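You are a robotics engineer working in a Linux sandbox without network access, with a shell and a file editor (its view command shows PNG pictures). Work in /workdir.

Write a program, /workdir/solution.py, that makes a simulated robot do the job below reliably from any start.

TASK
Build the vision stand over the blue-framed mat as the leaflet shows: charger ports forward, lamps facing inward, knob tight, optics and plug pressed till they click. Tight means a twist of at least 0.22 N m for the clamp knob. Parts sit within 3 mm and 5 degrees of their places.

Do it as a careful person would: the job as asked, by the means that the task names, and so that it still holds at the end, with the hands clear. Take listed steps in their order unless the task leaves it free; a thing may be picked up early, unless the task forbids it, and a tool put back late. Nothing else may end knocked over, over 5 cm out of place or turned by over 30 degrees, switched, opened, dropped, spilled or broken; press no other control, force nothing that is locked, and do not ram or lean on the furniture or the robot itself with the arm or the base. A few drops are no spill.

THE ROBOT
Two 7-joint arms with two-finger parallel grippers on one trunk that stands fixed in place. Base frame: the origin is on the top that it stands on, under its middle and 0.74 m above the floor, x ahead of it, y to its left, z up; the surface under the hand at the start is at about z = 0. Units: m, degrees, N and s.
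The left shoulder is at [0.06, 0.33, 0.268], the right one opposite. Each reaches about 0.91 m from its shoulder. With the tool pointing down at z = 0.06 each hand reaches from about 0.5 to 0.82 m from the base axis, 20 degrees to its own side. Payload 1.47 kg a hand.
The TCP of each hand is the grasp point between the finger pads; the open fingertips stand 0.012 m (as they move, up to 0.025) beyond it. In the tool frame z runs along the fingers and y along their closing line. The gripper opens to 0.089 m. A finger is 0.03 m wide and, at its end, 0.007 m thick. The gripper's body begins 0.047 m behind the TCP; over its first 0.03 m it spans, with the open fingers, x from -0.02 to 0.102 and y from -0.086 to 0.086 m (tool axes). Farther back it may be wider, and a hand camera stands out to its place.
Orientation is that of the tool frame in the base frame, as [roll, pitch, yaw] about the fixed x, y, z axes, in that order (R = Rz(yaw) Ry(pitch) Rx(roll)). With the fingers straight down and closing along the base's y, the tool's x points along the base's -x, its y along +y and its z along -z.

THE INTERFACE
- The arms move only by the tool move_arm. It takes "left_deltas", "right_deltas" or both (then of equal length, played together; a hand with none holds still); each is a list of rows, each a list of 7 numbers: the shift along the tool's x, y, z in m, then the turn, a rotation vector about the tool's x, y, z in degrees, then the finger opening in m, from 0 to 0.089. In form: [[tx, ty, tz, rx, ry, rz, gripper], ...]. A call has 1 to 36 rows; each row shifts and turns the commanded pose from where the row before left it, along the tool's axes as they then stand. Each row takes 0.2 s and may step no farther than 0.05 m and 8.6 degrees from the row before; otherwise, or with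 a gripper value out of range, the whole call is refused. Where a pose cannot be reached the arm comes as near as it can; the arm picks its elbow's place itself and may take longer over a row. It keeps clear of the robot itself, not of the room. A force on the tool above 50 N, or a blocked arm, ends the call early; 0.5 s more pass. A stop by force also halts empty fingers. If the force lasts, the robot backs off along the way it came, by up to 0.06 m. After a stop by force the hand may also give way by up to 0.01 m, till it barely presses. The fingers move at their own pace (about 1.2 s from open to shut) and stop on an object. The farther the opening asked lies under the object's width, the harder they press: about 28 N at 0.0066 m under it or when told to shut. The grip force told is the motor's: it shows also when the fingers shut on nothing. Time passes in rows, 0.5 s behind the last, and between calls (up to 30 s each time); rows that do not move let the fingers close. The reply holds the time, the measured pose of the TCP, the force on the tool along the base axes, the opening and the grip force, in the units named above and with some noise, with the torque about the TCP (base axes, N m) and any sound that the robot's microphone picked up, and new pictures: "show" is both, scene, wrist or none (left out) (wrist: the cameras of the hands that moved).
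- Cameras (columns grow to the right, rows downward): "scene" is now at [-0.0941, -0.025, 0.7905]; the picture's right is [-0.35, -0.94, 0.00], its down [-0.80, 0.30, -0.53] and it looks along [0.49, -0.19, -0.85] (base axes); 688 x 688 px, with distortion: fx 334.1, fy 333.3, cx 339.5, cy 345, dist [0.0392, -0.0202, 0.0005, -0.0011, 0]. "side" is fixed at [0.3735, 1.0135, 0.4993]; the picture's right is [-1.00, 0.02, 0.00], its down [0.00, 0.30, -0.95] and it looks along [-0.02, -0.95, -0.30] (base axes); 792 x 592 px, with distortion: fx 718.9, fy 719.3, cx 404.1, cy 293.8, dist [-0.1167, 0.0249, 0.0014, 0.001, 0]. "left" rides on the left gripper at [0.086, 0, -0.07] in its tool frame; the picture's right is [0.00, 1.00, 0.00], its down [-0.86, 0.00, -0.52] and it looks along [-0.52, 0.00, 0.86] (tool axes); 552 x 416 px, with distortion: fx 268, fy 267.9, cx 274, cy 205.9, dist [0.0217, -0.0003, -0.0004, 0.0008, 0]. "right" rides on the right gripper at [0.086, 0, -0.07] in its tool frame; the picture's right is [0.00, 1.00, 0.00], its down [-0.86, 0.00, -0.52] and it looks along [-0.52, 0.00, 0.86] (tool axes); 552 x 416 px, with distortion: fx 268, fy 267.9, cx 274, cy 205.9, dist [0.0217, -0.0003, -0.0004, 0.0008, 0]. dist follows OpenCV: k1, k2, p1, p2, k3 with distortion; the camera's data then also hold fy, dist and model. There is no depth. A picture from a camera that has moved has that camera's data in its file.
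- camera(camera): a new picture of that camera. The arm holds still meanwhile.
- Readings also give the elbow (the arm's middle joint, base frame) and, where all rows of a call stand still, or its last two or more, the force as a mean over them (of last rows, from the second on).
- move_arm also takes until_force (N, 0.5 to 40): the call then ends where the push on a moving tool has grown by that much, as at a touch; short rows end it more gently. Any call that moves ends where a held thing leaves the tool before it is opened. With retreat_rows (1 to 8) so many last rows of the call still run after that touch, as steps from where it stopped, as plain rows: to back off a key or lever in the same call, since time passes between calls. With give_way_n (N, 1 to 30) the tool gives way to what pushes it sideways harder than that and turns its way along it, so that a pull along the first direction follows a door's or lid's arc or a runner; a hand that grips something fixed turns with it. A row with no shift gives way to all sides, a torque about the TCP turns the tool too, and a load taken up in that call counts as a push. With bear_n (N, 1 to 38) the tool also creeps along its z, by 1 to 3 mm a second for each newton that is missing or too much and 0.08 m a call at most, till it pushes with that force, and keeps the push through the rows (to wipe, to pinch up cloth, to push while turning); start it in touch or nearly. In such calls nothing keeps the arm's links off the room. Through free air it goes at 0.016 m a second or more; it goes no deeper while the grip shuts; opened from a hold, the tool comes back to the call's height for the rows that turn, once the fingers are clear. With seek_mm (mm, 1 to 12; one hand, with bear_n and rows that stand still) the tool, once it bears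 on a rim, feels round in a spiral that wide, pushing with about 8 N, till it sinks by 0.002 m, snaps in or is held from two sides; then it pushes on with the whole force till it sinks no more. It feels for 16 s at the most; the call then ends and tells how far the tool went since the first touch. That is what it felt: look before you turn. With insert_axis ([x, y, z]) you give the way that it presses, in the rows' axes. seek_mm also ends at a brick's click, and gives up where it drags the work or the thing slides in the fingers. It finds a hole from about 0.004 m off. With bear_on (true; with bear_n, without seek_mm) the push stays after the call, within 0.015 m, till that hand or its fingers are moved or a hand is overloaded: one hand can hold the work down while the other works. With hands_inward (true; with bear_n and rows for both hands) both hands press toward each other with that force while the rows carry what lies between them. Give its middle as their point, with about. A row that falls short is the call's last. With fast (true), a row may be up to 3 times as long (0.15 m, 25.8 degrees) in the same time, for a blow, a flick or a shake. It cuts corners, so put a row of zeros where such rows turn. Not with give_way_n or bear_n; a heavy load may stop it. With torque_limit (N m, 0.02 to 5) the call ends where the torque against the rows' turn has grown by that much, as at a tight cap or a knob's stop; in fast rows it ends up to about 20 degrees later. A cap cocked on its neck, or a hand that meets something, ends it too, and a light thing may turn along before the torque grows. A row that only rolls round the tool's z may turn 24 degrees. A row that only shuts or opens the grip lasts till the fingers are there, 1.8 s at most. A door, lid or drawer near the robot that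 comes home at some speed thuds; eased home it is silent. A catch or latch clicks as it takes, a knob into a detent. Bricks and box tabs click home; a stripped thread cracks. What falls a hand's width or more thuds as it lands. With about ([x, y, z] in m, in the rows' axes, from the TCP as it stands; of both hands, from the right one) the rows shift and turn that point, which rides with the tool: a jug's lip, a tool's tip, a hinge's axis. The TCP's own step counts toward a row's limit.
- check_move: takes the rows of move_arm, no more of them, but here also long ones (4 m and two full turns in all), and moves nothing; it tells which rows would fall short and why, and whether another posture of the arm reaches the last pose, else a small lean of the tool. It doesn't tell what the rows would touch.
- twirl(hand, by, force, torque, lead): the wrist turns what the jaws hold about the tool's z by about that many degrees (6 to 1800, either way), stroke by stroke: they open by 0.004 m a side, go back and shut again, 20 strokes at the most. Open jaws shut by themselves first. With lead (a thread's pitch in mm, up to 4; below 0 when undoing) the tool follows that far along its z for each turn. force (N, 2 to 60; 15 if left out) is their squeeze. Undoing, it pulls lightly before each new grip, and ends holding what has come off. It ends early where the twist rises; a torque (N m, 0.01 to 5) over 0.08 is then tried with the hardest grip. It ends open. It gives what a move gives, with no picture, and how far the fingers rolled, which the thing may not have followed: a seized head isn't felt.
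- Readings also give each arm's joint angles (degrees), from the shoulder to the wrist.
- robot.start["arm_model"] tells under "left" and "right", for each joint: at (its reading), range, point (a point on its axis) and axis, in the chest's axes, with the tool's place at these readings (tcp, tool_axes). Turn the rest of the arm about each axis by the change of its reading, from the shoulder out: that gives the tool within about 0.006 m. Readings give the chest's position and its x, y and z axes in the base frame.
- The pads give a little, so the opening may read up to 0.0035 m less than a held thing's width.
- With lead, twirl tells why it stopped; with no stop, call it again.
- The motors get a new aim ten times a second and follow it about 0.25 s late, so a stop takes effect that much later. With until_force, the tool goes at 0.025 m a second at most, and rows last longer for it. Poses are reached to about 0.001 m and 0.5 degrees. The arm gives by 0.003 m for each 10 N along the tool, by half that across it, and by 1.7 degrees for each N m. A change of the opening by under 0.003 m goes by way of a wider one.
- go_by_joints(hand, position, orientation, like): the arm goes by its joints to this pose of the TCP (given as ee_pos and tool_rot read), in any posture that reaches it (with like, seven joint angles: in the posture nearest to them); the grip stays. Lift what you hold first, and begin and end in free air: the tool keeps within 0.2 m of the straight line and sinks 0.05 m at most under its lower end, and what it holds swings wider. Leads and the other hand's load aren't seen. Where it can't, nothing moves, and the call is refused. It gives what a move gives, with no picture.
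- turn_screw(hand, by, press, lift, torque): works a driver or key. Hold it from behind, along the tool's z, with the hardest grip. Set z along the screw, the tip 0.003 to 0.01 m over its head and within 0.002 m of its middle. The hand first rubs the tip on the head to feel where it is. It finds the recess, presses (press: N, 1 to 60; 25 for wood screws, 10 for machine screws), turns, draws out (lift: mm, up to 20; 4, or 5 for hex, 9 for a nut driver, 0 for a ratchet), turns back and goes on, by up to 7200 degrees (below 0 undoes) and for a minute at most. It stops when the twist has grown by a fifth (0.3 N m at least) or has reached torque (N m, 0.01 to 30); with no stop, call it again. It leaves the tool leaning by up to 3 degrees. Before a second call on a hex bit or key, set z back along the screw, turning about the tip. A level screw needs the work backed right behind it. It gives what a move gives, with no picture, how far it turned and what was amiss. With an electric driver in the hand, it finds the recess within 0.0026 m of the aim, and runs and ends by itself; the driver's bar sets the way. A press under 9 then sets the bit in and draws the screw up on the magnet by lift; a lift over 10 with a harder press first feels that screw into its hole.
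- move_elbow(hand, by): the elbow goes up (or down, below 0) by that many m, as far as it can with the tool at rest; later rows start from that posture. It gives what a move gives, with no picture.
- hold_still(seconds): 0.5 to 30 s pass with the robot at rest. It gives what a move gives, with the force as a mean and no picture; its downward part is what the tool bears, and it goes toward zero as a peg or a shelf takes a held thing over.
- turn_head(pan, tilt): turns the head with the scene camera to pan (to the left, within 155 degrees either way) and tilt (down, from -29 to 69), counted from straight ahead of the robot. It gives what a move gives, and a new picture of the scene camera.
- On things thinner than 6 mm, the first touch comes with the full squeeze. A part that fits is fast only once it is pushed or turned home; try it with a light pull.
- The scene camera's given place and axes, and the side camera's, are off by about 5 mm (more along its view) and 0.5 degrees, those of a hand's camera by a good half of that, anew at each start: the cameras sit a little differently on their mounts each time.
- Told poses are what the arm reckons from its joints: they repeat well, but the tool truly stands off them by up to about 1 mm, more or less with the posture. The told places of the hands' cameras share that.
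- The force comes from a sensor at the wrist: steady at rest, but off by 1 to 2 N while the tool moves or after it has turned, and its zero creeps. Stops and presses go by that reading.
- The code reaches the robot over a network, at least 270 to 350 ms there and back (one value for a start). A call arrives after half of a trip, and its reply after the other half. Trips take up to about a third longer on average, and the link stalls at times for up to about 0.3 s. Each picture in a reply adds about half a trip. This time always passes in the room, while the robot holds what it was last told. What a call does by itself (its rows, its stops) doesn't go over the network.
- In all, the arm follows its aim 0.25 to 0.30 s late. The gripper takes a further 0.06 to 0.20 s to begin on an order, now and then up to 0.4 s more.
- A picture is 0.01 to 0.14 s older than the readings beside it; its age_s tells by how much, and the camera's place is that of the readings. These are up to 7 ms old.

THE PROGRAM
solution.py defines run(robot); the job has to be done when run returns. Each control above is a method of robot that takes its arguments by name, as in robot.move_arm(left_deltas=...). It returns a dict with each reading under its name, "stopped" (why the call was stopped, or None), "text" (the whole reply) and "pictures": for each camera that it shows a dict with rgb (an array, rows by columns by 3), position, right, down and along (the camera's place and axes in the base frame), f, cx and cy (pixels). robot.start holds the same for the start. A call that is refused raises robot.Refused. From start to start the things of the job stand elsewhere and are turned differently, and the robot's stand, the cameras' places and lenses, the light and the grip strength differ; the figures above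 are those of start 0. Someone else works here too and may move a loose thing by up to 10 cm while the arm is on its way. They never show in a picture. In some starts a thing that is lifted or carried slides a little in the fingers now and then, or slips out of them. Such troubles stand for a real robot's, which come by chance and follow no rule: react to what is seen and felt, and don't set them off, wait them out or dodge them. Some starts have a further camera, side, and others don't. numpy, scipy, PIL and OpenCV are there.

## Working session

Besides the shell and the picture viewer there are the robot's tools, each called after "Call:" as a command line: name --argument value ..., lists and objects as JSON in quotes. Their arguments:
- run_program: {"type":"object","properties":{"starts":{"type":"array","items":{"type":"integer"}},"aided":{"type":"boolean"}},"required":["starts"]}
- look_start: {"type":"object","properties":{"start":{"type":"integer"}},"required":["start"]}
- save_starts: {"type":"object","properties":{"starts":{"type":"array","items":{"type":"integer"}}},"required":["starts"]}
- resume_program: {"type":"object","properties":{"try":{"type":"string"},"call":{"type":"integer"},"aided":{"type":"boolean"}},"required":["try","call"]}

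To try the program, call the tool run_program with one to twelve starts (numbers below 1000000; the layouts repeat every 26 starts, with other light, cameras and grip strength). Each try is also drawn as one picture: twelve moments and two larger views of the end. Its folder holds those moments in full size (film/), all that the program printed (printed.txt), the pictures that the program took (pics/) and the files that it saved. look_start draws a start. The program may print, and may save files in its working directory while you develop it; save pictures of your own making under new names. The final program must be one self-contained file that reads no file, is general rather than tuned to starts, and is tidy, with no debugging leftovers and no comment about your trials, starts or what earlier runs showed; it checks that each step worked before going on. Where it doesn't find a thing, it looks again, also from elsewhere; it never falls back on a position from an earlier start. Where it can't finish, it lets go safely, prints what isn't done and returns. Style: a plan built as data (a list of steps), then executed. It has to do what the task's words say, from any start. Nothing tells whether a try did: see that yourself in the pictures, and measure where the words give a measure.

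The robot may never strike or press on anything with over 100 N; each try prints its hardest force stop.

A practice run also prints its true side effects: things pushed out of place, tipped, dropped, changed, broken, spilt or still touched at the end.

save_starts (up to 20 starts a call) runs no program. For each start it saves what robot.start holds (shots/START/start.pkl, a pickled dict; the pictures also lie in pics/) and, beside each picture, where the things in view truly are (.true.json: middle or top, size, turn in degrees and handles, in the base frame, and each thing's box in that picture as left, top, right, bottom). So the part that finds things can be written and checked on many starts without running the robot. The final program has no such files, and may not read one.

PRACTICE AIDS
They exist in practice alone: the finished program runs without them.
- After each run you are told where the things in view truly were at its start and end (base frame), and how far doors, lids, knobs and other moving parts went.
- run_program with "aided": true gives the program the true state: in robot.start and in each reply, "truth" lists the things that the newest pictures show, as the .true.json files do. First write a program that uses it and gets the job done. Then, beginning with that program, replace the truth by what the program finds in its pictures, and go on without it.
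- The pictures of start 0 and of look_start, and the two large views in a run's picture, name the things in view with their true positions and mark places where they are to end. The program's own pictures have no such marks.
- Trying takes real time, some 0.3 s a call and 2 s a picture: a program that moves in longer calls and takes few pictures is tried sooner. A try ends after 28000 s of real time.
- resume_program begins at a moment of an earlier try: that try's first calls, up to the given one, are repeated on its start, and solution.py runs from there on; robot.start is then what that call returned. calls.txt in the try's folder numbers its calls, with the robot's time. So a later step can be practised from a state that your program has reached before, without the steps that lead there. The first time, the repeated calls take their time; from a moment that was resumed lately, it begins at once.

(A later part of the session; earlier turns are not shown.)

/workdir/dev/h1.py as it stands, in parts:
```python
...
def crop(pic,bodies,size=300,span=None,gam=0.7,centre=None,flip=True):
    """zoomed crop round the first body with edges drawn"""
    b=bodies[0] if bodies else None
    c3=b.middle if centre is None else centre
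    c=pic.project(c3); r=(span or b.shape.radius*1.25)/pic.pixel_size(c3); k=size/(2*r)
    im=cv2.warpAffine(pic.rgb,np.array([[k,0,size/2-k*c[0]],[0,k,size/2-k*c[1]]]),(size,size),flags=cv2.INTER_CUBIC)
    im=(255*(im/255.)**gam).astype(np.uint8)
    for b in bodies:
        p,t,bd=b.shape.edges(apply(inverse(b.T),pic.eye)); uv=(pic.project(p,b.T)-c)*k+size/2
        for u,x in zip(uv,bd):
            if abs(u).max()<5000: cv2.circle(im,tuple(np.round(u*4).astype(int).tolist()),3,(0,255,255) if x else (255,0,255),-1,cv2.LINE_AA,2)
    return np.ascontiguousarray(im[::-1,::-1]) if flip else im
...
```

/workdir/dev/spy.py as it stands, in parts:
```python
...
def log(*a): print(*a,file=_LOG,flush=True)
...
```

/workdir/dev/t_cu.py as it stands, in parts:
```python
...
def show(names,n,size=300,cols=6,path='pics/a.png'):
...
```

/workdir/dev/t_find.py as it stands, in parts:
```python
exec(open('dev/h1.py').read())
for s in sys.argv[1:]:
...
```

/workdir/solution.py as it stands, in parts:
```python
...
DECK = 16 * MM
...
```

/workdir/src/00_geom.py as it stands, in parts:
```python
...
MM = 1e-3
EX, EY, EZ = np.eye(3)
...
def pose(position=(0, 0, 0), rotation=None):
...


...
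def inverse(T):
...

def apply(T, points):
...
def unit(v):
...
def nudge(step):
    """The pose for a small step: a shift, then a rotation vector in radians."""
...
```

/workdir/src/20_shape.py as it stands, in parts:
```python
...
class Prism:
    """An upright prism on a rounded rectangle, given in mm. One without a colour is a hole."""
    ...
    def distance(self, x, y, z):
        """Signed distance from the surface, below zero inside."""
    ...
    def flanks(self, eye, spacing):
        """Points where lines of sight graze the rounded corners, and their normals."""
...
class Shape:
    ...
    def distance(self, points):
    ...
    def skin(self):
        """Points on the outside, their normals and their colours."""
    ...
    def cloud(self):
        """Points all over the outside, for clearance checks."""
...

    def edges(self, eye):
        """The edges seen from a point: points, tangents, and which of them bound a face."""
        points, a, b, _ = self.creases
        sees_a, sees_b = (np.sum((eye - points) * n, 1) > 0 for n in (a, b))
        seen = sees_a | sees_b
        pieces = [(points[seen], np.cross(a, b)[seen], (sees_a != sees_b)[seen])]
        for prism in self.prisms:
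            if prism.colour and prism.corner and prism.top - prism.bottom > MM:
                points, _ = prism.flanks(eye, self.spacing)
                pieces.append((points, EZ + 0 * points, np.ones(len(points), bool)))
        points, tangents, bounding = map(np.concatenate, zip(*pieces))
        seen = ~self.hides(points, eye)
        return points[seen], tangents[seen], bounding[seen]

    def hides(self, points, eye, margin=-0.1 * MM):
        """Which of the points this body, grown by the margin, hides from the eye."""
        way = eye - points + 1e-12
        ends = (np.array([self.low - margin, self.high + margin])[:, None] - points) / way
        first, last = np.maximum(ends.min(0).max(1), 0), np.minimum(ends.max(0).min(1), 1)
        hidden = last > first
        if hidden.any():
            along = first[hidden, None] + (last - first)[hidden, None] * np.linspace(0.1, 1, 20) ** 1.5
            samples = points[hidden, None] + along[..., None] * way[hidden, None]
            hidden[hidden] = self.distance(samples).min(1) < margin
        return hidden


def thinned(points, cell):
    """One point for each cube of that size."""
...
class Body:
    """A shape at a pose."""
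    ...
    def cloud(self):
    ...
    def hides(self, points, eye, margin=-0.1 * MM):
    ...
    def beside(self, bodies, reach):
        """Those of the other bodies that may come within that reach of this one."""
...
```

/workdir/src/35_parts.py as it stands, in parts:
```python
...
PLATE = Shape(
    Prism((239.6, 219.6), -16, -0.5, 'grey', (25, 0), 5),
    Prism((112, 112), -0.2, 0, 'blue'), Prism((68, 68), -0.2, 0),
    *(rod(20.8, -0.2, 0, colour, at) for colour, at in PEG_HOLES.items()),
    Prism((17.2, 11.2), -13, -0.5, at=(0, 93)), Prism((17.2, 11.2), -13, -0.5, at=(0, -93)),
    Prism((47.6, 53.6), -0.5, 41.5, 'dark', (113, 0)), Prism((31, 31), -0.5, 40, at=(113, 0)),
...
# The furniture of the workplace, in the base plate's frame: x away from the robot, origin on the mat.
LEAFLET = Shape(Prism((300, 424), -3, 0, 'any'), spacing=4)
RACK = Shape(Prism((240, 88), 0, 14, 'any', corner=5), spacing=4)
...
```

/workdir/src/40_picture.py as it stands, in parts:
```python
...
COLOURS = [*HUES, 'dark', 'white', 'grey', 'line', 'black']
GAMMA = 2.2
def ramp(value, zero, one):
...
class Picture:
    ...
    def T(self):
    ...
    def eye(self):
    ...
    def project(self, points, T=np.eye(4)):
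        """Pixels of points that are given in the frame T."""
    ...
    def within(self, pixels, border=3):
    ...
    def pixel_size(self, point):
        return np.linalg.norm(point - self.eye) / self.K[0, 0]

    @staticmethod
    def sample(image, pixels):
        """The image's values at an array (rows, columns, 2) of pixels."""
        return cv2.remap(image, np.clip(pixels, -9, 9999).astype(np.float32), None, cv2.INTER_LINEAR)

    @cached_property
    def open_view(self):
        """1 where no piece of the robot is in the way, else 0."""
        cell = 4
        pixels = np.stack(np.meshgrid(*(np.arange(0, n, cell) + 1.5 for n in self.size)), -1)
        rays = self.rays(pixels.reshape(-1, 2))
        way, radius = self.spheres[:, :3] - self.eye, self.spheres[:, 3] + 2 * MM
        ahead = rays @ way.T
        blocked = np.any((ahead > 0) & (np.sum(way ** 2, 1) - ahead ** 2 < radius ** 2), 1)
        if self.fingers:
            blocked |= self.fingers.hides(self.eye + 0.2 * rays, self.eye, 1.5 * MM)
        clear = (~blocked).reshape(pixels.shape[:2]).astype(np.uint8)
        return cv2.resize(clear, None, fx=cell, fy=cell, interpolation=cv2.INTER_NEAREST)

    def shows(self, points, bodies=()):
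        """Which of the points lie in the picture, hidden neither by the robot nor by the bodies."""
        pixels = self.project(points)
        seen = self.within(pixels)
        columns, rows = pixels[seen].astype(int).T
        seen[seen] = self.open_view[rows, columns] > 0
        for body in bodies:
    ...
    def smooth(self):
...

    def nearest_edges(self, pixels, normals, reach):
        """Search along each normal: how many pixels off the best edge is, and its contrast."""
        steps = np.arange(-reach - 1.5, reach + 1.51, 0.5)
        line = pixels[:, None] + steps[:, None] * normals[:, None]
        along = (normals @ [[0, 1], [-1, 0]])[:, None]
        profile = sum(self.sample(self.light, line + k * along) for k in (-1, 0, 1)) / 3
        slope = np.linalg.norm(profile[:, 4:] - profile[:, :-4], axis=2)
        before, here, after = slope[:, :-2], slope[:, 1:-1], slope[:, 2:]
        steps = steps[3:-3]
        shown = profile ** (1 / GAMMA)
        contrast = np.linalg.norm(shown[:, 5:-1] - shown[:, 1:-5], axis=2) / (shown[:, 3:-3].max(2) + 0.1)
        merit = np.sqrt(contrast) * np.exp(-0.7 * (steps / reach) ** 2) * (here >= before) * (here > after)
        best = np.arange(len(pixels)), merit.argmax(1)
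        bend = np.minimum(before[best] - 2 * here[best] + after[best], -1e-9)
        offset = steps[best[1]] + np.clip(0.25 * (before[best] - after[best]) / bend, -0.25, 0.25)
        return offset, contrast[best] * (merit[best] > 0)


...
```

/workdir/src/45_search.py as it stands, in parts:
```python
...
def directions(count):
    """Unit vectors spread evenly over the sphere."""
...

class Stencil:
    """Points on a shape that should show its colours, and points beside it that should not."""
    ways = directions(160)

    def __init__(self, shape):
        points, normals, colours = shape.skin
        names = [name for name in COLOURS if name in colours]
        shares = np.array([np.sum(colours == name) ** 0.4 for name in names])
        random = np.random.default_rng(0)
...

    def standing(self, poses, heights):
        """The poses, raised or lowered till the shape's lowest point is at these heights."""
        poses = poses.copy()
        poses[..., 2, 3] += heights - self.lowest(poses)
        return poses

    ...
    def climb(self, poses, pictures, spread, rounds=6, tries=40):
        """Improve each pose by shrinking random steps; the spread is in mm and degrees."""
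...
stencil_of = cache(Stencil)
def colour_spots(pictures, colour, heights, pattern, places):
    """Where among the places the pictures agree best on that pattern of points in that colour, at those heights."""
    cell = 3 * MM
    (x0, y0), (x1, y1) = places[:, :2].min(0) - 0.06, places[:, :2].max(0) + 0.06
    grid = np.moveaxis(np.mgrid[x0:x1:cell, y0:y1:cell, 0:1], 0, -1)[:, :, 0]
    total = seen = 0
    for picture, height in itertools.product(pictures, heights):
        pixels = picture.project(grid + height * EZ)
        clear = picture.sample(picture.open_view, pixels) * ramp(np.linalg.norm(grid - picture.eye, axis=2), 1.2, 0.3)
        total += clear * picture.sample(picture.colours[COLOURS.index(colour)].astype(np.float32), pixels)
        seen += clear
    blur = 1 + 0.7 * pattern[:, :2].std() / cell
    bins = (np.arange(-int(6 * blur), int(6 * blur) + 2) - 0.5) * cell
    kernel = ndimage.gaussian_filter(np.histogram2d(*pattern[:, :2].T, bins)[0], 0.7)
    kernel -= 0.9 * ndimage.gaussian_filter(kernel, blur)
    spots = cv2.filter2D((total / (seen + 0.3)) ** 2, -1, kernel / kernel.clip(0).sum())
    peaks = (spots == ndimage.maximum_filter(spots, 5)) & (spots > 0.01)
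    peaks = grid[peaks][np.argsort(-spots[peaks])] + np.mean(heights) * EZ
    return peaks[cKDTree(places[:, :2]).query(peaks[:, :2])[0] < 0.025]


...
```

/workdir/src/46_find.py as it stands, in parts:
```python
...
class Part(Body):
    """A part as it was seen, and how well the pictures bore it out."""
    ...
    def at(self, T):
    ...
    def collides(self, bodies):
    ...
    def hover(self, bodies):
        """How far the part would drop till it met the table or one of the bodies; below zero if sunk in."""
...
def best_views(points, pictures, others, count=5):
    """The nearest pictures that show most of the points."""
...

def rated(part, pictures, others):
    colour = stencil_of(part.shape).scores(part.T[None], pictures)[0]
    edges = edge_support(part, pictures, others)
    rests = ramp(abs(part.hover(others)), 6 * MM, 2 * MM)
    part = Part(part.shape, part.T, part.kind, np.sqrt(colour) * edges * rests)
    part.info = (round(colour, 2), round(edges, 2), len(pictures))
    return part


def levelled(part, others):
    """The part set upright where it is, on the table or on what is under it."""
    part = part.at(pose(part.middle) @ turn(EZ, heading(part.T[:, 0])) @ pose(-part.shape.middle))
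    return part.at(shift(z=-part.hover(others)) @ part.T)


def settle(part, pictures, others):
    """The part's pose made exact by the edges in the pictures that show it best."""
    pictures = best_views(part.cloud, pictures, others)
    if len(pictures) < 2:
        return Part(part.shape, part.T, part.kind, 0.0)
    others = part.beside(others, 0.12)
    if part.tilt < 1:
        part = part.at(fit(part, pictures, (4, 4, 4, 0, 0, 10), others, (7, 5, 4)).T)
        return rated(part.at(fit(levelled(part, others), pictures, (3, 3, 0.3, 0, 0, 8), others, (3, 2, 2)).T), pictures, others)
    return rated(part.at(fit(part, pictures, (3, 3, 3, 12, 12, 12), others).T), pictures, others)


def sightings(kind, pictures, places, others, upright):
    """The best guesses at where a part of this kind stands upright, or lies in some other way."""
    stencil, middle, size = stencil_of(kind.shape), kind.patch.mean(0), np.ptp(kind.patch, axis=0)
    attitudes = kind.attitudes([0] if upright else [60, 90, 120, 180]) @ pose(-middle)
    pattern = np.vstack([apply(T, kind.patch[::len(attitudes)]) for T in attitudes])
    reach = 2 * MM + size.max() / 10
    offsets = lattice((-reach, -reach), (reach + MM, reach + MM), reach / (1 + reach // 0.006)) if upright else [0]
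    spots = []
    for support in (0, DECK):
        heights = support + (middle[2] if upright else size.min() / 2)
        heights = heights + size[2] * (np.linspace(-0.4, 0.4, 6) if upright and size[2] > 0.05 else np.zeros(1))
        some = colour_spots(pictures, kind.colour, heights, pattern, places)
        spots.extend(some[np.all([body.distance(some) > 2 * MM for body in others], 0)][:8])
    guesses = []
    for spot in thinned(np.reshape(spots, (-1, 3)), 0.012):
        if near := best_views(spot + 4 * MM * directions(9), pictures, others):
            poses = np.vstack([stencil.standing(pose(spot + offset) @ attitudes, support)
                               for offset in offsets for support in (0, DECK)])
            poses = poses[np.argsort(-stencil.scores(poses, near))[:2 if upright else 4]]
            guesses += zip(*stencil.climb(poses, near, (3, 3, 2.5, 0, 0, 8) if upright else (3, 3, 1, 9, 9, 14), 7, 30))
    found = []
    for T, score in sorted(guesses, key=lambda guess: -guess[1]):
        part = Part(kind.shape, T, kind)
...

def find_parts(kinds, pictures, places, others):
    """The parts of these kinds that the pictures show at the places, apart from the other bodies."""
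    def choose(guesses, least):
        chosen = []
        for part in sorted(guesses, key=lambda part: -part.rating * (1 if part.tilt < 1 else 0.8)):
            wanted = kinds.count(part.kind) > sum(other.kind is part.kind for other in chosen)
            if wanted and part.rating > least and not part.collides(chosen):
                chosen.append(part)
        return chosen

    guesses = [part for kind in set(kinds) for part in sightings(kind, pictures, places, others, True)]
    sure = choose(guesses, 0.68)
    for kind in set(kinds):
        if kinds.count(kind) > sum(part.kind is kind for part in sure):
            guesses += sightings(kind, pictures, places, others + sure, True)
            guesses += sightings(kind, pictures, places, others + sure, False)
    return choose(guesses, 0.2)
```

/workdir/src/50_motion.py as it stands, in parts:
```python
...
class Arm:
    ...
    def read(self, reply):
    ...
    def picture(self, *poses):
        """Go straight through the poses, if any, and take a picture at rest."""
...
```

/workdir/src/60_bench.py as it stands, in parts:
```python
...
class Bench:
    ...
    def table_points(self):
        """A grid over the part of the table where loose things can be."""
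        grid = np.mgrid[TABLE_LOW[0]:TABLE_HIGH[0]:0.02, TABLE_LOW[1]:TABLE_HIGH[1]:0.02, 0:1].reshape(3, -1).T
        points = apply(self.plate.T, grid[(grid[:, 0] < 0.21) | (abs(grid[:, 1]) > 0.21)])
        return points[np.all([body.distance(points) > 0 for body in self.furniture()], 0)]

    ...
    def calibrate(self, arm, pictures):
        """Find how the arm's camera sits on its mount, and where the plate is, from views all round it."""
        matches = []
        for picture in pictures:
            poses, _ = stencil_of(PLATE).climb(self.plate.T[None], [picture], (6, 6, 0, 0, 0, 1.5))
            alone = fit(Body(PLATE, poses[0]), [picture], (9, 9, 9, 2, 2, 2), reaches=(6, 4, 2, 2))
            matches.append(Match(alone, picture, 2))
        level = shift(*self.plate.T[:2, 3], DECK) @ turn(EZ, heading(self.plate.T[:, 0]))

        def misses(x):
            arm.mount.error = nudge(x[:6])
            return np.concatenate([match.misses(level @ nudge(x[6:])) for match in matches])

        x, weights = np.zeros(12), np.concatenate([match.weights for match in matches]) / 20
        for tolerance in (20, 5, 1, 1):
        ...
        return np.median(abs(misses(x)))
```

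View /workdir/pics/a.png

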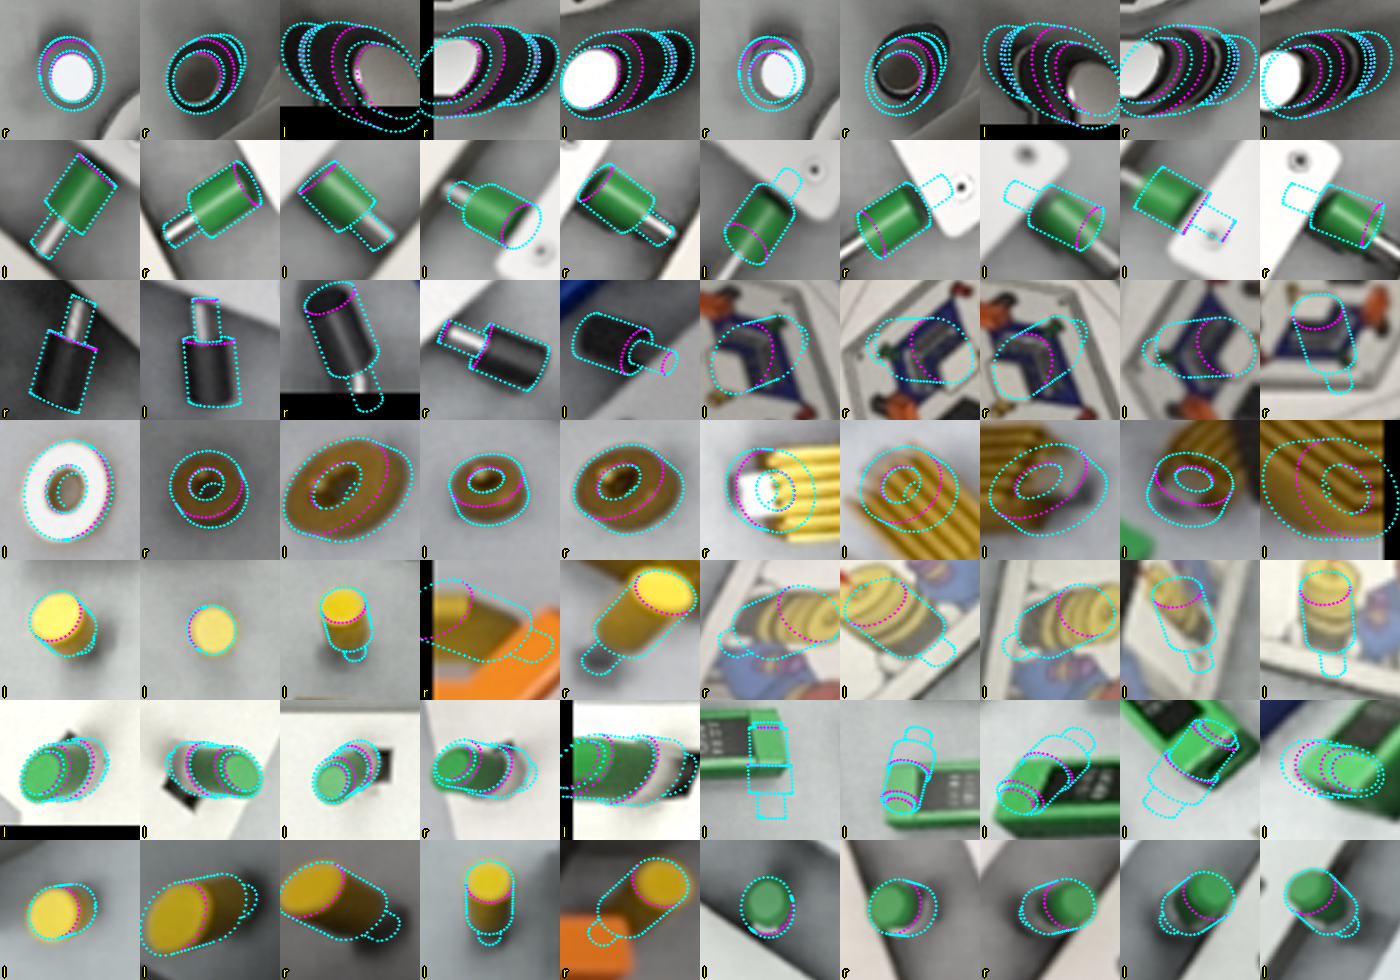

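```bash
cd /workdir && python3 - <<'E'
s=open('src/20_shape.py').read()
old=s[s.index("    @cached_property\n    def creases(self):"):s.index("    @cached_property\n    def cloud(self):")]
new='''    @cached_property
    def creases(self):
        """Points on the outside edges, the normals of both faces, and the colours."""
        pieces = []
        for prism in self.prisms:
            points, a, b = prism.creases(self.spacing)
            bare = ((self.distance(points + 2e-5 * (a + b)) > 0)
                    | (self.distance(points + 2e-5 * (a - b)) > 0))
            bare &= self.distance(points - 2e-5 * (a + b)) < 0
            pieces.append((points[bare], a[bare], b[bare], np.full(bare.sum(), prism.colour or 'any')))
        return tuple(map(np.concatenate, zip(*pieces)))

'''
old=s[s.index("    def edges(self, eye):"):s.index("    def hides(self, points, eye, margin=-0.1 * MM):")]
new='''    def edges(self, eye):
        """The edges seen from a point: points, tangents, which of them bound a face, and the colours."""
        points, a, b, colours = self.creases
        sees_a, sees_b = (np.sum((eye - points) * n, 1) > 0 for n in (a, b))
        seen = sees_a | sees_b
        pieces = [(points[seen], np.cross(a, b)[seen], (sees_a != sees_b)[seen], colours[seen])]
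        for prism in self.prisms:
            if prism.colour and prism.corner and prism.top - prism.bottom > MM:
                points, _ = prism.flanks(eye, self.spacing)
                pieces.append((points, EZ + 0 * points, np.ones(len(points), bool), np.full(len(points), prism.colour)))
        pieces = list(map(np.concatenate, zip(*pieces)))
        seen = ~self.hides(pieces[0], eye)
        return [piece[seen] for piece in pieces]

'''
s=s.replace(old,new); open('src/20_shape.py','w').write(s)

s=open('src/35_parts.py').read()
s=s.replace("Prism((300, 424), -3, 0, 'any'), spacing=4","Prism((300, 424), -30, 0, 'any'), spacing=5"); open('src/35_parts.py','w').write(s)

s=open('src/40_picture.py').read()
old=s[s.index("    def nearest_edges"):]
new='''    def edges_along(self, pixels, normals, reach):
        """Search along each normal in half pixels: how far off the edge at each step is, and its contrast."""
        steps = np.arange(-reach - 1.5, reach + 1.51, 0.5)
        line = pixels[:, None] + steps[:, None] * normals[:, None]
        left, middle, right = (self.sample(self.light, line + k * (normals @ [[0, 1], [-1, 0]])[:, None])
                               for k in (-1, 0, 1))
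        profile = (left + middle + right) / 3
        slope = np.linalg.norm(profile[:, 4:] - profile[:, :-4], axis=2)
        before, here, after = slope[:, :-2], slope[:, 1:-1], slope[:, 2:]
        aligned = ramp(np.linalg.norm(right - left, axis=2)[:, 3:-3] / (here + 1e-6), 0.8, 0.4)
        shown = profile ** (1 / GAMMA)
        contrast = np.linalg.norm(shown[:, 5:-1] - shown[:, 1:-5], axis=2) / (shown[:, 3:-3].max(2) + 0.1)
        bend = np.minimum(before - 2 * here + after, -1e-9)
        return (steps[3:-3] + np.clip(0.25 * (before - after) / bend, -0.25, 0.25),
                contrast * aligned * (here >= before) * (here > after))


# ---------------------------------------------------------------- fitting shapes to edges

class Match:
    """A body's edge points, paired with the nearest edges in one picture."""

    def __init__(self, body, picture, reach, others=(), masked=True):
        points, tangents, bounding, colours = body.shape.edges(apply(inverse(body.T), picture.eye))
        pixels = picture.project(points, body.T)
        along = picture.project(points + MM * tangents, body.T) - pixels
        seen = picture.shows(apply(body.T, points), others) if masked else picture.within(pixels)
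        self.picture, self.points, self.bounding, self.colours = picture, points[seen], bounding[seen], colours[seen]
        self.pixels, self.normals = pixels[seen], unit(along[seen]) @ [[0, -1], [1, 0]]
        self.length = np.minimum(np.linalg.norm(along[seen], axis=1) * body.shape.spacing / MM, 4) / 4
        self.length *= np.where(self.bounding, 1, 0.5)
        offsets = contrasts = np.zeros((0, 1))
        if seen.any():
            offsets, contrasts = picture.edges_along(self.pixels, self.normals, reach)
        best = np.arange(len(offsets)), np.argmax(np.sqrt(contrasts) * np.exp(-0.7 * (offsets / reach) ** 2), 1)
        self.offset, self.contrast = offsets[best], contrasts[best]
        self.weights = self.length * ramp(self.contrast, 0.05, 0.35)
        self.strengths = self.length[:, None] * ramp(contrasts, 0.04, 0.4)

    def travel(self, T):
        """By how many pixels each point moves along its normal if the body goes to T."""
        return np.sum((self.picture.project(self.points, T) - self.pixels) * self.normals, 1)

    def misses(self, T):
        """By how many pixels each point misses its edge if the body stands at T."""
        return self.travel(T) - self.offset


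def slopes(function, x):
    first = function(x)
    return first, np.array([(function(x + 1e-5 * way) - first) / 1e-5 for way in np.eye(len(x))]).T


def solve(misses, weights, start, spread, tolerance):
    """Robust least squares, with each unknown drawn toward zero within its spread."""
    x, spread = np.array(start, float), np.array(spread, float)
    first, J = slopes(misses, x)
    change = np.zeros(len(x))
    for _ in range(8):
        w = weights / (1 + ((first + J @ change) / tolerance) ** 2) ** 2
        change = -np.linalg.solve(J.T * w @ J + np.diag(spread ** -2), J.T * w @ first + x / spread ** 2)
    return x + change


def sweep(travel, strengths, spread):
    """The small step, of many that are tried, that lays the points on the strongest edges."""
    _, J = slopes(travel, np.zeros(len(spread)))
    random, best = np.random.default_rng(0), np.zeros((1, len(spread)))
    for scale, blur in ((1, 3), (0.4, 2), (0.15, 1.5)):
        table = ndimage.gaussian_filter1d(np.pad(strengths, ((0, 0), (9, 9))), blur)
        steps = np.r_[best, random.choice(best, 300) + scale * spread * random.normal(size=(300, len(spread)))]
        columns = np.clip(2 * J @ steps.T + table.shape[1] / 2, 0, table.shape[1] - 1).astype(int)
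        scores = np.take_along_axis(table, columns, 1).sum(0) * (1 - 0.02 * np.sum((steps / spread) ** 2, 1))
        best = steps[np.argsort(-scores, kind='stable')[:6]]
    return best[0]


def fit(body, pictures, spread, others=(), reaches=(3, 2, 2), search=0, axes=np.eye(3), masked=True):
    """The pose at which the body's edges meet those in the pictures, after a search that many pixels wide.

    The spread tells how far it may go: mm along, then degrees about, each of the axes.
    """
    spread = np.r_[np.array(spread[:3]) * MM, np.radians(spread[3:])] + 1e-9
    pivot = pose(body.middle, axes)

    def moved(x):
        return pivot @ nudge(x) @ inverse(pivot) @ body.T

    x = np.zeros(6)
    if search:
        matches = [Match(body, picture, search, others, masked) for picture in pictures]
        x = sweep(lambda x: np.concatenate([m.travel(moved(x)) for m in matches]),
                  np.vstack([m.strengths.reshape(-1, 4 * search + 1) for m in matches]), spread)
    for reach in reaches:
        matches = [Match(Body(body.shape, moved(x)), picture, reach, others, masked) for picture in pictures]
        x = solve(lambda x: np.concatenate([m.misses(moved(x)) for m in matches]),
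                  np.concatenate([m.weights for m in matches]), x, spread, 0.6 * reach)
    return moved(x)


def edge_support(body, pictures, others=(), masked=True):
    """The share of the body's outline along which the pictures show an edge; each of its colours has a say."""
    matches = [Match(body, picture, 2, others, masked) for picture in pictures]
    length, colours, found = (np.concatenate(values) for values in zip(*(
        (m.length * m.bounding, m.colours, ramp(abs(m.offset), 2, 1) * ramp(m.contrast, 0.04, 0.16)) for m in matches)))
    groups = length * (colours == np.unique(colours)[:, None])
    say = groups.sum(1) ** 0.7
    shares = (groups @ found + 1) / (groups.sum(1) + 2)
    return np.exp((say @ np.log(shares) - 1) / (say.sum() + 0.3))


'''
s=s.replace(old,new); open('src/40_picture.py','w').write(s)

s=open('src/46_find.py').read()
old=s[s.index("def rated"):s.index("def levelled")]
new='''def rated(part, pictures, others):
    colour = stencil_of(part.shape).scores(part.T[None], pictures)[0]
    edges = edge_support(part, pictures, others)
    sunk = [-body.distance(part.cloud).min() for body in part.beside(others, 0)
            if part.tilt > 1 or body.shape is not RACK]
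    rests = ramp(max([abs(part.hover(others))] + sunk), 6 * MM, 2 * MM)
    part = Part(part.shape, part.T, part.kind, np.sqrt(colour) * edges * rests)
    part.info = (round(colour, 2), round(edges, 2), len(pictures))
    return part


'''
s=s.replace(old,new)
old=s[s.index("    if part.tilt < 1:\n"):s.index("def sightings")]
new='''    if part.tilt < 1:
        part = levelled(part.at(fit(part, pictures, (3, 3, 3, 0, 0, 7), others, (3,), search=10)), others)
        return rated(part.at(fit(part, pictures, (3, 3, 0.3, 0, 0, 8), others)), pictures, others)
    return rated(part.at(fit(part, pictures, (2, 2, 2, 9, 9, 9), others, (4, 3, 2, 2), search=8)), pictures, others)


'''
s=s.replace(old,new).replace("for body in others], 0)][:8])","for body in others], 0)][:14 if upright else 8])")
open('src/46_find.py','w').write(s)
s=open('src/60_bench.py').read()
s=s.replace("matches.append(Match(alone, picture, 2))","matches.append(Match(Body(PLATE, alone), picture, 2))").replace("grid[:, 0] < 0.21)","grid[:, 0] < 0.2)")
open('src/60_bench.py','w').write(s)
s=open('dev/h1.py').read()
s=s.replace("p,t,bd=b.shape.edges","p,t,bd,_=b.shape.edges"); open('dev/h1.py','w').write(s)
E
(python3 dev/t_find.py 0 5 6 12 14 > /tmp/o1 2>&1 &  python3 dev/t_find.py 1 7 9 17 22 > /tmp/o2 2>&1; wait); cat /tmp/o1 /tmp/o2
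```

```text
Still running in the background as job /tmp/bash_jobs.1000/3cbc6fc2a743 (pid 3091).
```

```bash
sleep 60; cat /tmp/o1 /tmp/o2; free -m
```

```text
0 | 142s | black peg 0.44(0.47,0.64,5) 1/0/0 | lens 0.26(0.42,0.40,5) 7/0/0
5 | 119s | green peg 0.40(0.62,0.51,5) 3/6/0 | charger 0.64(0.84,0.70,5) 2/0/-178 | side lamp 0.31(0.49,0.45,5) 41/14/0 | purple pin 0.45(0.50,0.63,5) 0/0/0 | radio plug 0.25(0.49,0.35,5) 135/-15/0
6 | 129s | green peg 0.45(0.65,0.56,5) 2/6/0 | red peg 0.38(0.54,0.51,5) 1/0/0 | purple pin 0.45(0.46,0.66,5) 0/0/0
12 | 101s
14 | 96s | black peg 0.25(0.50,0.36,2) 105/0/0 | yellow peg 0.38(0.56,0.51,5) 1/0/0 | green peg 0.25(0.56,0.33,5) 233/8/0 | charger 0.62(0.75,0.71,5) 0/0/-180
1 | 160s | black peg 0.39(0.55,0.52,5) 2/-0/0 | part nest 0.53(0.82,0.58,5) 2/0/89 | charger 0.67(0.82,0.74,5) 1/0/90
7 | 137s | charger 0.56(0.72,0.65,5) 1/0/-89 | RADIO PLUG MISSING
9 | 135s | yellow peg 0.37(0.58,0.49,5) 1/0/0
17 | 97s | black peg 0.31(0.45,0.46,5) 89/0/0 | charger 0.67(0.87,0.72,5) 2/0/180 | SIDE LAMP MISSING
22 | 78s | green peg 0.51(0.83,0.56,5) 4/19/0 | red peg 0.44(0.78,0.50,5) 1/0/0 | charger 0.65(0.81,0.72,5) 1/0/179
               total        used        free      shared  buff/cache   available
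Mem:            3984         330        3291          13         586        3653
Swap:              0           0           0
```

```bash
cd /workdir && export OMP_NUM_THREADS=1 OPENBLAS_NUM_THREADS=1; (python3 -m cProfile -s cumtime dev/t_find.py 12 2>&1 | grep -E "^12|src/" | head -30 | cut -c1-130 > /tmp/o1 & python3 dev/t_c4.py 5:lamp 5:plug 14:black:0 14:green:1 14:black:1 14:green:0 17:black 17:lamp > /tmp/o2 2>&1; wait); cat /tmp/o1 /tmp/o2
```

```text
12 | 88s
5:lamp 0.46 0.65,0.56,5 [0.25 0.57 0.01] t84 h1.6
5:plug 0.14 0.24,0.29,5 [-0.6  -1.27 -0.47] t94 h-0.6
14:black:0 0.39 0.56,0.52,5 [ 1.12  0.23 -1.57] t85 h-1.8
14:green:1 0.41 0.69,0.50,5 [-0.2   1.51 -0.13] t95 h-0.0
14:black:1 0.17 0.11,0.50,5 [-0.2   1.51 -0.13] t95 h-0.0
14:green:0 0.21 0.16,0.52,5 [ 1.12  0.23 -1.57] t85 h-1.8
17:black 0.44 0.55,0.59,5 [-1.24 -1.08 -1.36] t83 h-1.6
17:lamp 0.58 0.56,0.78,5 [-0.29 -1.11  0.01] t49 h0.1
```

View /workdir/pics/a.png

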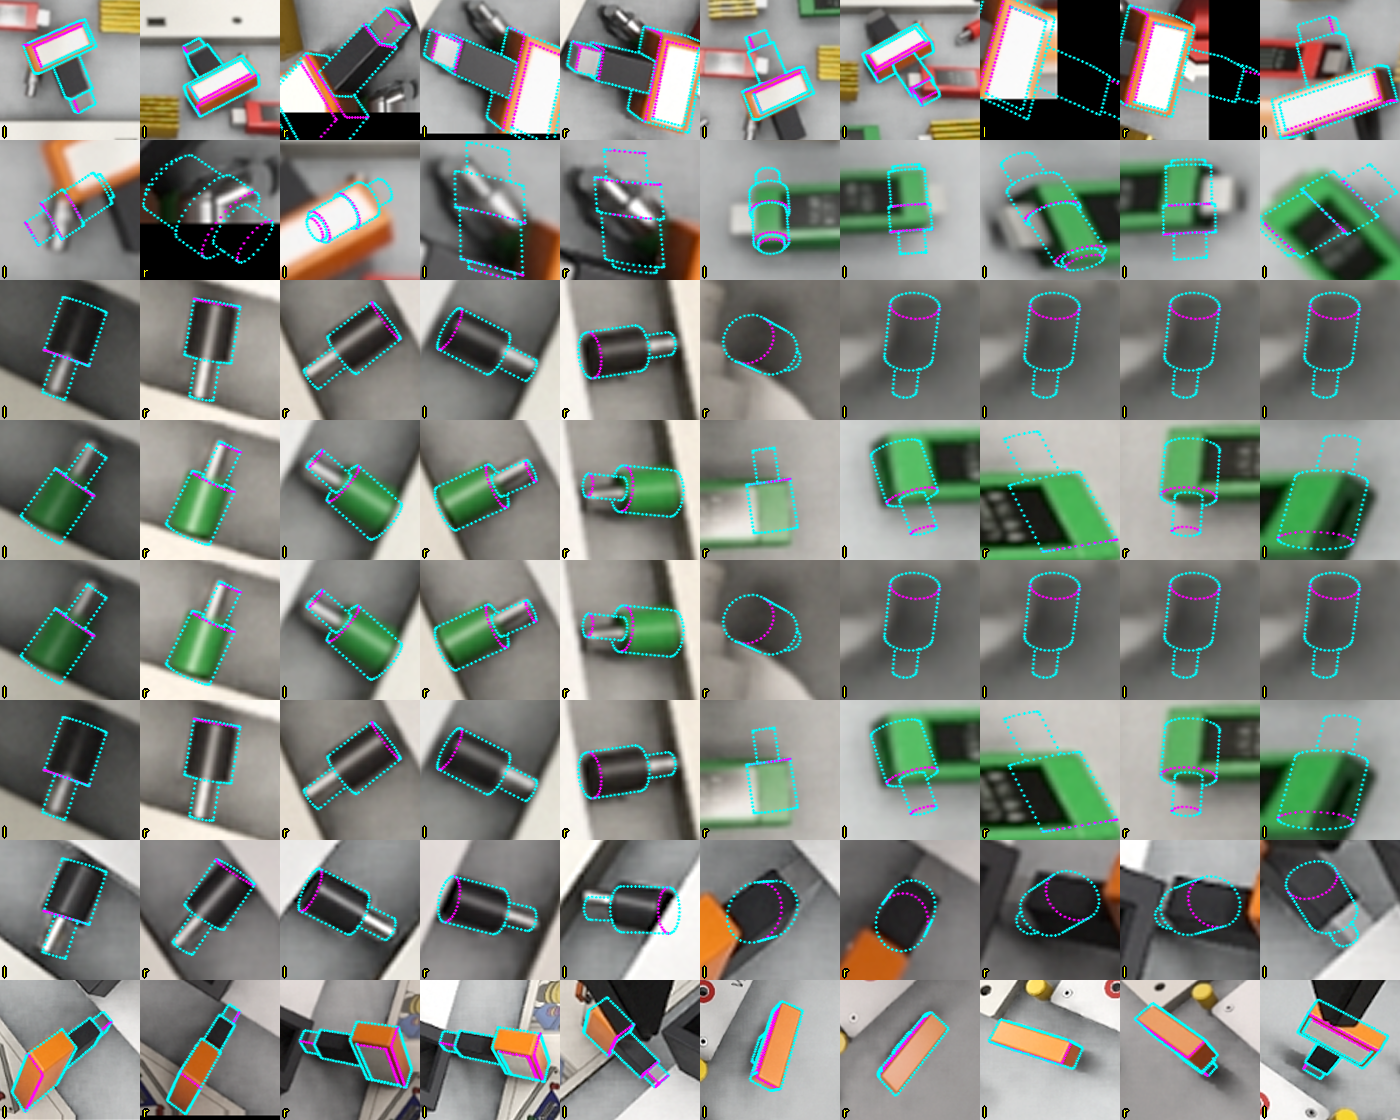

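```bash
cd /workdir && export OMP_NUM_THREADS=1 OPENBLAS_NUM_THREADS=1; python3 -m cProfile -s cumtime dev/t_find.py 12 2>&1 | grep -E "^12|_[a-z]+\.py" | head -22 | cut -c1-110
```

```text
12 | 84s
        1    0.001    0.001   84.707   84.707 t_find.py:1(<module>)
        1    0.001    0.001   84.184   84.184 46_find.py:98(find_parts)
       38    0.159    0.004   84.146    2.214 46_find.py:64(sightings)
      356    0.015    0.000   40.950    0.115 46_find.py:52(settle)
      535    0.122    0.000   32.929    0.062 40_picture.py:199(fit)
     9840    0.994    0.000   28.277    0.003 40_picture.py:144(__init__)
     6854   15.956    0.002   22.812    0.003 45_search.py:37(scores)
     9840    0.886    0.000   12.342    0.001 20_shape.py:140(edges)
       76    1.139    0.015   12.266    0.161 45_search.py:91(colour_spots)
   107935    3.433    0.000   12.158    0.000 20_shape.py:154(hides)
      814    0.604    0.001   11.753    0.014 45_search.py:71(climb)
     9832    2.037    0.000    8.982    0.001 40_picture.py:122(edges_along)
    21762    0.852    0.000    8.792    0.000 40_picture.py:78(shows)
    33425    0.547    0.000    7.999    0.000 20_shape.py:103(distance)
   131622    3.760    0.000    7.320    0.000 40_picture.py:45(project)
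    92975    0.200    0.000    6.858    0.000 20_shape.py:189(hides)
   152862    1.997    0.000    6.800    0.000 20_shape.py:13(distance)
      342    0.013    0.000    5.350    0.016 46_find.py:35(rated)
     1177    0.019    0.000    5.138    0.004 46_find.py:28(best_views)
     6519    0.025    0.000    4.702    0.001 46_find.py:32(<genexpr>)
      342    0.735    0.002    4.454    0.013 40_picture.py:186(sweep)
```

```bash
cd /workdir && export OMP_NUM_THREADS=1 OPENBLAS_NUM_THREADS=1; python3 - <<'E'
s=open('src/40_picture.py').read()
s=s.replace("    def edges_along(",'''    @cached_property
    def grain(self):
        """Which way the edges run near each pixel, as a complex number at twice their angle."""
        dx, dy = (cv2.Sobel(self.smooth, cv2.CV_32F, *order) / 4 for order in ((1, 0), (0, 1)))
        squares = np.sum((dy - 1j * dx) ** 2, 2) / (self.smooth.max(2) + 25) ** 2
        return ndimage.gaussian_filter(squares, 0.9) / (ndimage.gaussian_filter(abs(squares), 0.9) + 0.006)

    def edges_along(''')
open('src/40_picture.py','w').write(s)
s=open('src/45_search.py').read()
old=s[s.index("class Stencil"):s.index("    def standing")]
new='''def fair_picks(colours, count):
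    """Indices spread over all points, of which those with a rare colour get more than their share."""
    weights = np.cumsum(np.sum(colours == colours[:, None], 1) ** -0.55)
    return np.searchsorted(weights, (np.arange(count) * 0.618034 + 0.1) % 1 * weights[-1])


class Stencil:
    """Points on a shape that should show its colours, points beside it that should not, and its edges."""
    ways = directions(160)

    def __init__(self, shape):
        picks = fair_picks(shape.skin[2][::3], 90) * 3
        points, normals, colours = (values[picks] for values in shape.skin)
        rim, a, b, rim_colours = (values[fair_picks(shape.creases[3], 30)] for values in shape.creases)
        halo = np.r_[points[::2] + 3.5 * MM * normals[::2], rim + 2.5 * MM * (a + b)]
        halo_colours = np.r_[colours[::2], rim_colours]
        telling = ~np.isin(halo_colours, ('any', 'grey'))
        halo, halo_colours = halo[telling], halo_colours[telling]
        points, normals, colours = (values[colours != 'any'] for values in (points, normals, colours))
        self.middle, self.rim = points[colours != 'grey'].mean(0), thinned(shape.creases[0], 4 * MM)
        self.points = np.insert(np.r_[points, halo], 3, 1, 1).T.astype(np.float32)
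        self.colours = np.array([COLOURS.index(name) for name in np.r_[colours, halo_colours]])
        groups = np.r_[colours, ['halo'] * len(halo)]
        self.groups = (groups[:, None] == np.r_[np.unique(colours), ['halo']]).astype(np.float32)
        self.weights = np.array([np.r_[np.maximum(normals @ way - 0.1, 0) * ~shape.hides(points, 9 * way),
                                       ~shape.hides(halo - way, 9 * way, 1.5 * MM)]
                                 for way in self.ways], np.float32)
        self.edges = np.array([self.outline(shape, way) for way in self.ways], np.float32)

    @staticmethod
    def outline(shape, way):
        """Short pieces of the shape's outline as seen from that way, each as both its ends."""
        points, tangents, bounding, colours = shape.edges(9 * way)
        picks = np.flatnonzero(bounding)[fair_picks(colours[bounding], 44)]
        return np.insert(np.r_[points[picks], (points + MM * tangents)[picks]], 3, 1, 1).T

    @staticmethod
    def lookup(picture, poses, points):
        """Where the points fall in the picture, as complex numbers and as indices, and whether they show."""
        u, v, depth = np.moveaxis((picture.K @ inverse(picture.T)[:3] @ poses).astype(np.float32) @ points, 1, 0)
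        (columns, rows), depth = picture.size, np.maximum(depth, 1e-3)
        u, v = u / depth + 0.5, v / depth + 0.5
        inside = (u > 1) & (u < columns) & (v > 1) & (v < rows)
        index = (v.astype(np.int32) * columns + u.astype(np.int32)) * inside
        return u + 1j * v, index, inside & (picture.open_view.take(index) > 0)

    def match(self, poses, pictures):
        """How well the colours, and how well the edges, match at each of the poses (n, 4, 4), from 0 to 1."""
        middles = poses[:, :3, :3] @ self.middle + poses[:, :3, 3]
        matched, seen, expected = np.zeros((3, len(poses), self.groups.shape[1]))
        edges, edges_seen = 0, 1e-6
        for picture in pictures:
            way = np.einsum('nji,nj->ni', poses[:, :3, :3], picture.eye - middles)
            nearness, way = 1 / np.linalg.norm(way[0]), np.argmax(way @ self.ways.T, 1)
            _, index, shown = self.lookup(picture, poses, self.points)
            weights = self.weights[way] * shown
            expected = np.maximum(expected, nearness * (self.weights @ self.groups)[way])
            seen += nearness * (weights @ self.groups)
            index = index + self.colours * picture.open_view.size
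            matched += nearness * (weights * picture.colours.take(index) @ self.groups)
            pixels, index, shown = (np.split(values, 2, 1) for values in self.lookup(picture, poses, self.edges[way]))
            along = pixels[1] - pixels[0] + 1e-6
            agreement = ramp((picture.grain.take(index[0]) * along.conj() / along).real, 0.2, 0.85)
            edges += nearness * np.sum(shown[0] * agreement, 1)
            edges_seen += nearness * np.maximum(shown[0].sum(1), 8)
        share = matched / np.maximum(seen, 0.6 * expected + 1e-6)
        say = np.sqrt(expected[:, :-1]) + 1e-6
        inside = (np.sum(say * np.sqrt(share[:, :-1]), 1) / say.sum(1)) ** 2
        return inside * (1 - 0.8 * share[:, -1]), edges / edges_seen

    def scores(self, poses, pictures):
        colours, edges = self.match(poses, pictures)
        return np.sqrt(colours) * (0.1 + edges)

'''
s=s.replace(old,new)
old=s[s.index("    total = seen = 0\n"):s.index("    blur = 1 + 0.7")]
new='''    total = seen = 0
    for picture in pictures:
        layers = np.dstack([picture.open_view, picture.colours[COLOURS.index(colour)]]).astype(np.float32)
        depth = (grid - picture.eye) @ picture.T[:3, 2]
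        for height in heights:
            onto = picture.K @ inverse(picture.T)[:3] @ [[0, cell, x0], [cell, 0, y0], [0, 0, height], [0, 0, 1]]
            clear, shown = cv2.split(cv2.warpPerspective(layers, onto, depth.shape[::-1],
                                                         flags=cv2.INTER_LINEAR | cv2.WARP_INVERSE_MAP))
            clear = clear * (depth > 0.05) * ramp(depth, 1.1, 0.3)
            total, seen = total + clear * shown, seen + clear
'''
s=s.replace(old,new)
open('src/45_search.py','w').write(s)

s=open('src/46_find.py').read()
old=s[s.index("    guesses = []\n    for spot in thinned"):s.index("def find_parts")]
new='''    starts = []
    for spot in thinned(np.reshape(spots, (-1, 3)), 0.012):
        if near := best_views(spot + 4 * MM * directions(9), pictures, others, 4):
            poses = np.vstack([stencil.standing(pose(spot + offset) @ attitudes, support)
                               for offset in offsets for support in supports(spot, others)])
            scores = stencil.scores(poses, near)
            starts.append((scores.max(), poses[np.argsort(-scores)[:3 if upright else 8]], near))
    spread = (3, 3, 1.5, 0, 0, 8) if upright else (2.5, 2.5, 0.7, 9, 9, 14)
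    guesses = [guess for _, poses, near in sorted(starts, key=lambda start: -start[0])[:7]
               for guess in zip(*stencil.climb(poses, near, spread, rounds=7, tries=30))]
    found = []
    for T, score in sorted(guesses, key=lambda guess: -guess[1]):
        part = Part(kind.shape, T, kind)
        twins = sum(np.linalg.norm(part.middle - other.middle) < 0.01 for other in found)
        if score > 0.3 and len(found) < 5 and twins < 2 and not part.collides(others):
            found.append(settle(part, pictures, others))
    return found


'''
s=s.replace(old,new)
s=s.replace("def sightings(",'''def supports(point, bodies):
    """The heights at which a part near the point may rest."""
    raised = any(body.distance(np.r_[point[:2], DECK / 2][None])[0] < 5 * MM for body in bodies)
    return (0, DECK / 3, DECK) if raised else (0,)


def sightings(''')
s=s.replace("colour = stencil_of(part.shape).scores(part.T[None], pictures)[0]","colour = stencil_of(part.shape).match(part.T[None], pictures)[0][0]").replace("choose(guesses, 0.68)","choose(guesses, 0.55)").replace("[60, 90, 120, 180]","[50, 90, 120, 180]")
open('src/46_find.py','w').write(s)
E
(python3 dev/t_find.py 0 5 6 12 14 2 4 > /tmp/o1 2>&1 &  python3 dev/t_find.py 1 7 9 17 22 20 > /tmp/o2 2>&1; wait); cat /tmp/o1 /tmp/o2
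```

```text
0 | 45s
5 | 49s | green peg 0.37(0.76,0.48,5) 4/18/0 | charger 0.63(0.80,0.71,5) 2/0/-178 | side lamp 0.43(0.45,0.64,5) 2/0/-180 | purple pin 0.41(0.43,0.62,5) 0/0/0 | radio plug 0.23(0.55,0.31,5) 153/-94/0
6 | 51s | green peg 0.37(0.68,0.45,5) 4/-25/0 | red peg 0.40(0.55,0.54,5) 1/0/0 | charger 0.67(0.80,0.75,5) 1/0/-180 | side lamp 0.42(0.43,0.65,5) 1/0/-179 | purple pin 0.38(0.32,0.66,5) 0/0/0
12 | 43s | part nest 0.73(0.88,0.78,5) 1/0/90 | charger 0.61(0.78,0.69,5) 2/0/-180
14 | 40s | black peg 0.41(0.61,0.53,5) 2/-7/0 | yellow peg 0.40(0.57,0.52,5) 1/0/0 | green peg 0.42(0.73,0.49,5) 2/-4/0 | red peg 0.44(0.52,0.61,5) 1/0/0 | charger 0.64(0.80,0.71,5) 0/0/-180
2 | 40s | charger 0.66(0.82,0.72,5) 1/0/-179
4 | 48s | black peg 0.35(0.41,0.55,5) 2/0/0 | yellow peg 0.43(0.62,0.55,5) 2/0/0 | purple pin 0.39(0.42,0.60,5) 0/0/0
1 | 53s | black peg 0.38(0.56,0.51,5) 2/4/0 | yellow peg 0.45(0.58,0.58,5) 0/0/0 | charger 0.66(0.81,0.74,5) 1/0/90 | side lamp 0.60(0.45,0.88,5) 1/0/-180
7 | 40s | charger 0.71(0.73,0.83,5) 1/0/-179 | radio plug 0.22(0.77,0.26,5) 9/47/0
9 | 44s | yellow peg 0.36(0.53,0.49,5) 2/0/0 | side lamp 0.43(0.38,0.70,5) 1/1/0
17 | 35s | black peg 0.46(0.57,0.61,5) 2/-12/0 | part nest 0.64(0.80,0.71,5) 2/0/-90 | charger 0.66(0.82,0.72,5) 2/0/180
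22 | 43s | green peg 0.47(0.79,0.53,5) 1/-8/0 | charger 0.60(0.79,0.67,5) 1/0/90 | purple pin 0.43(0.43,0.66,5) 0/0/0
20 | 46s | green peg 0.40(0.45,0.59,5) 2/0/0 | charger 0.62(0.82,0.69,4) 1/0/-179
```

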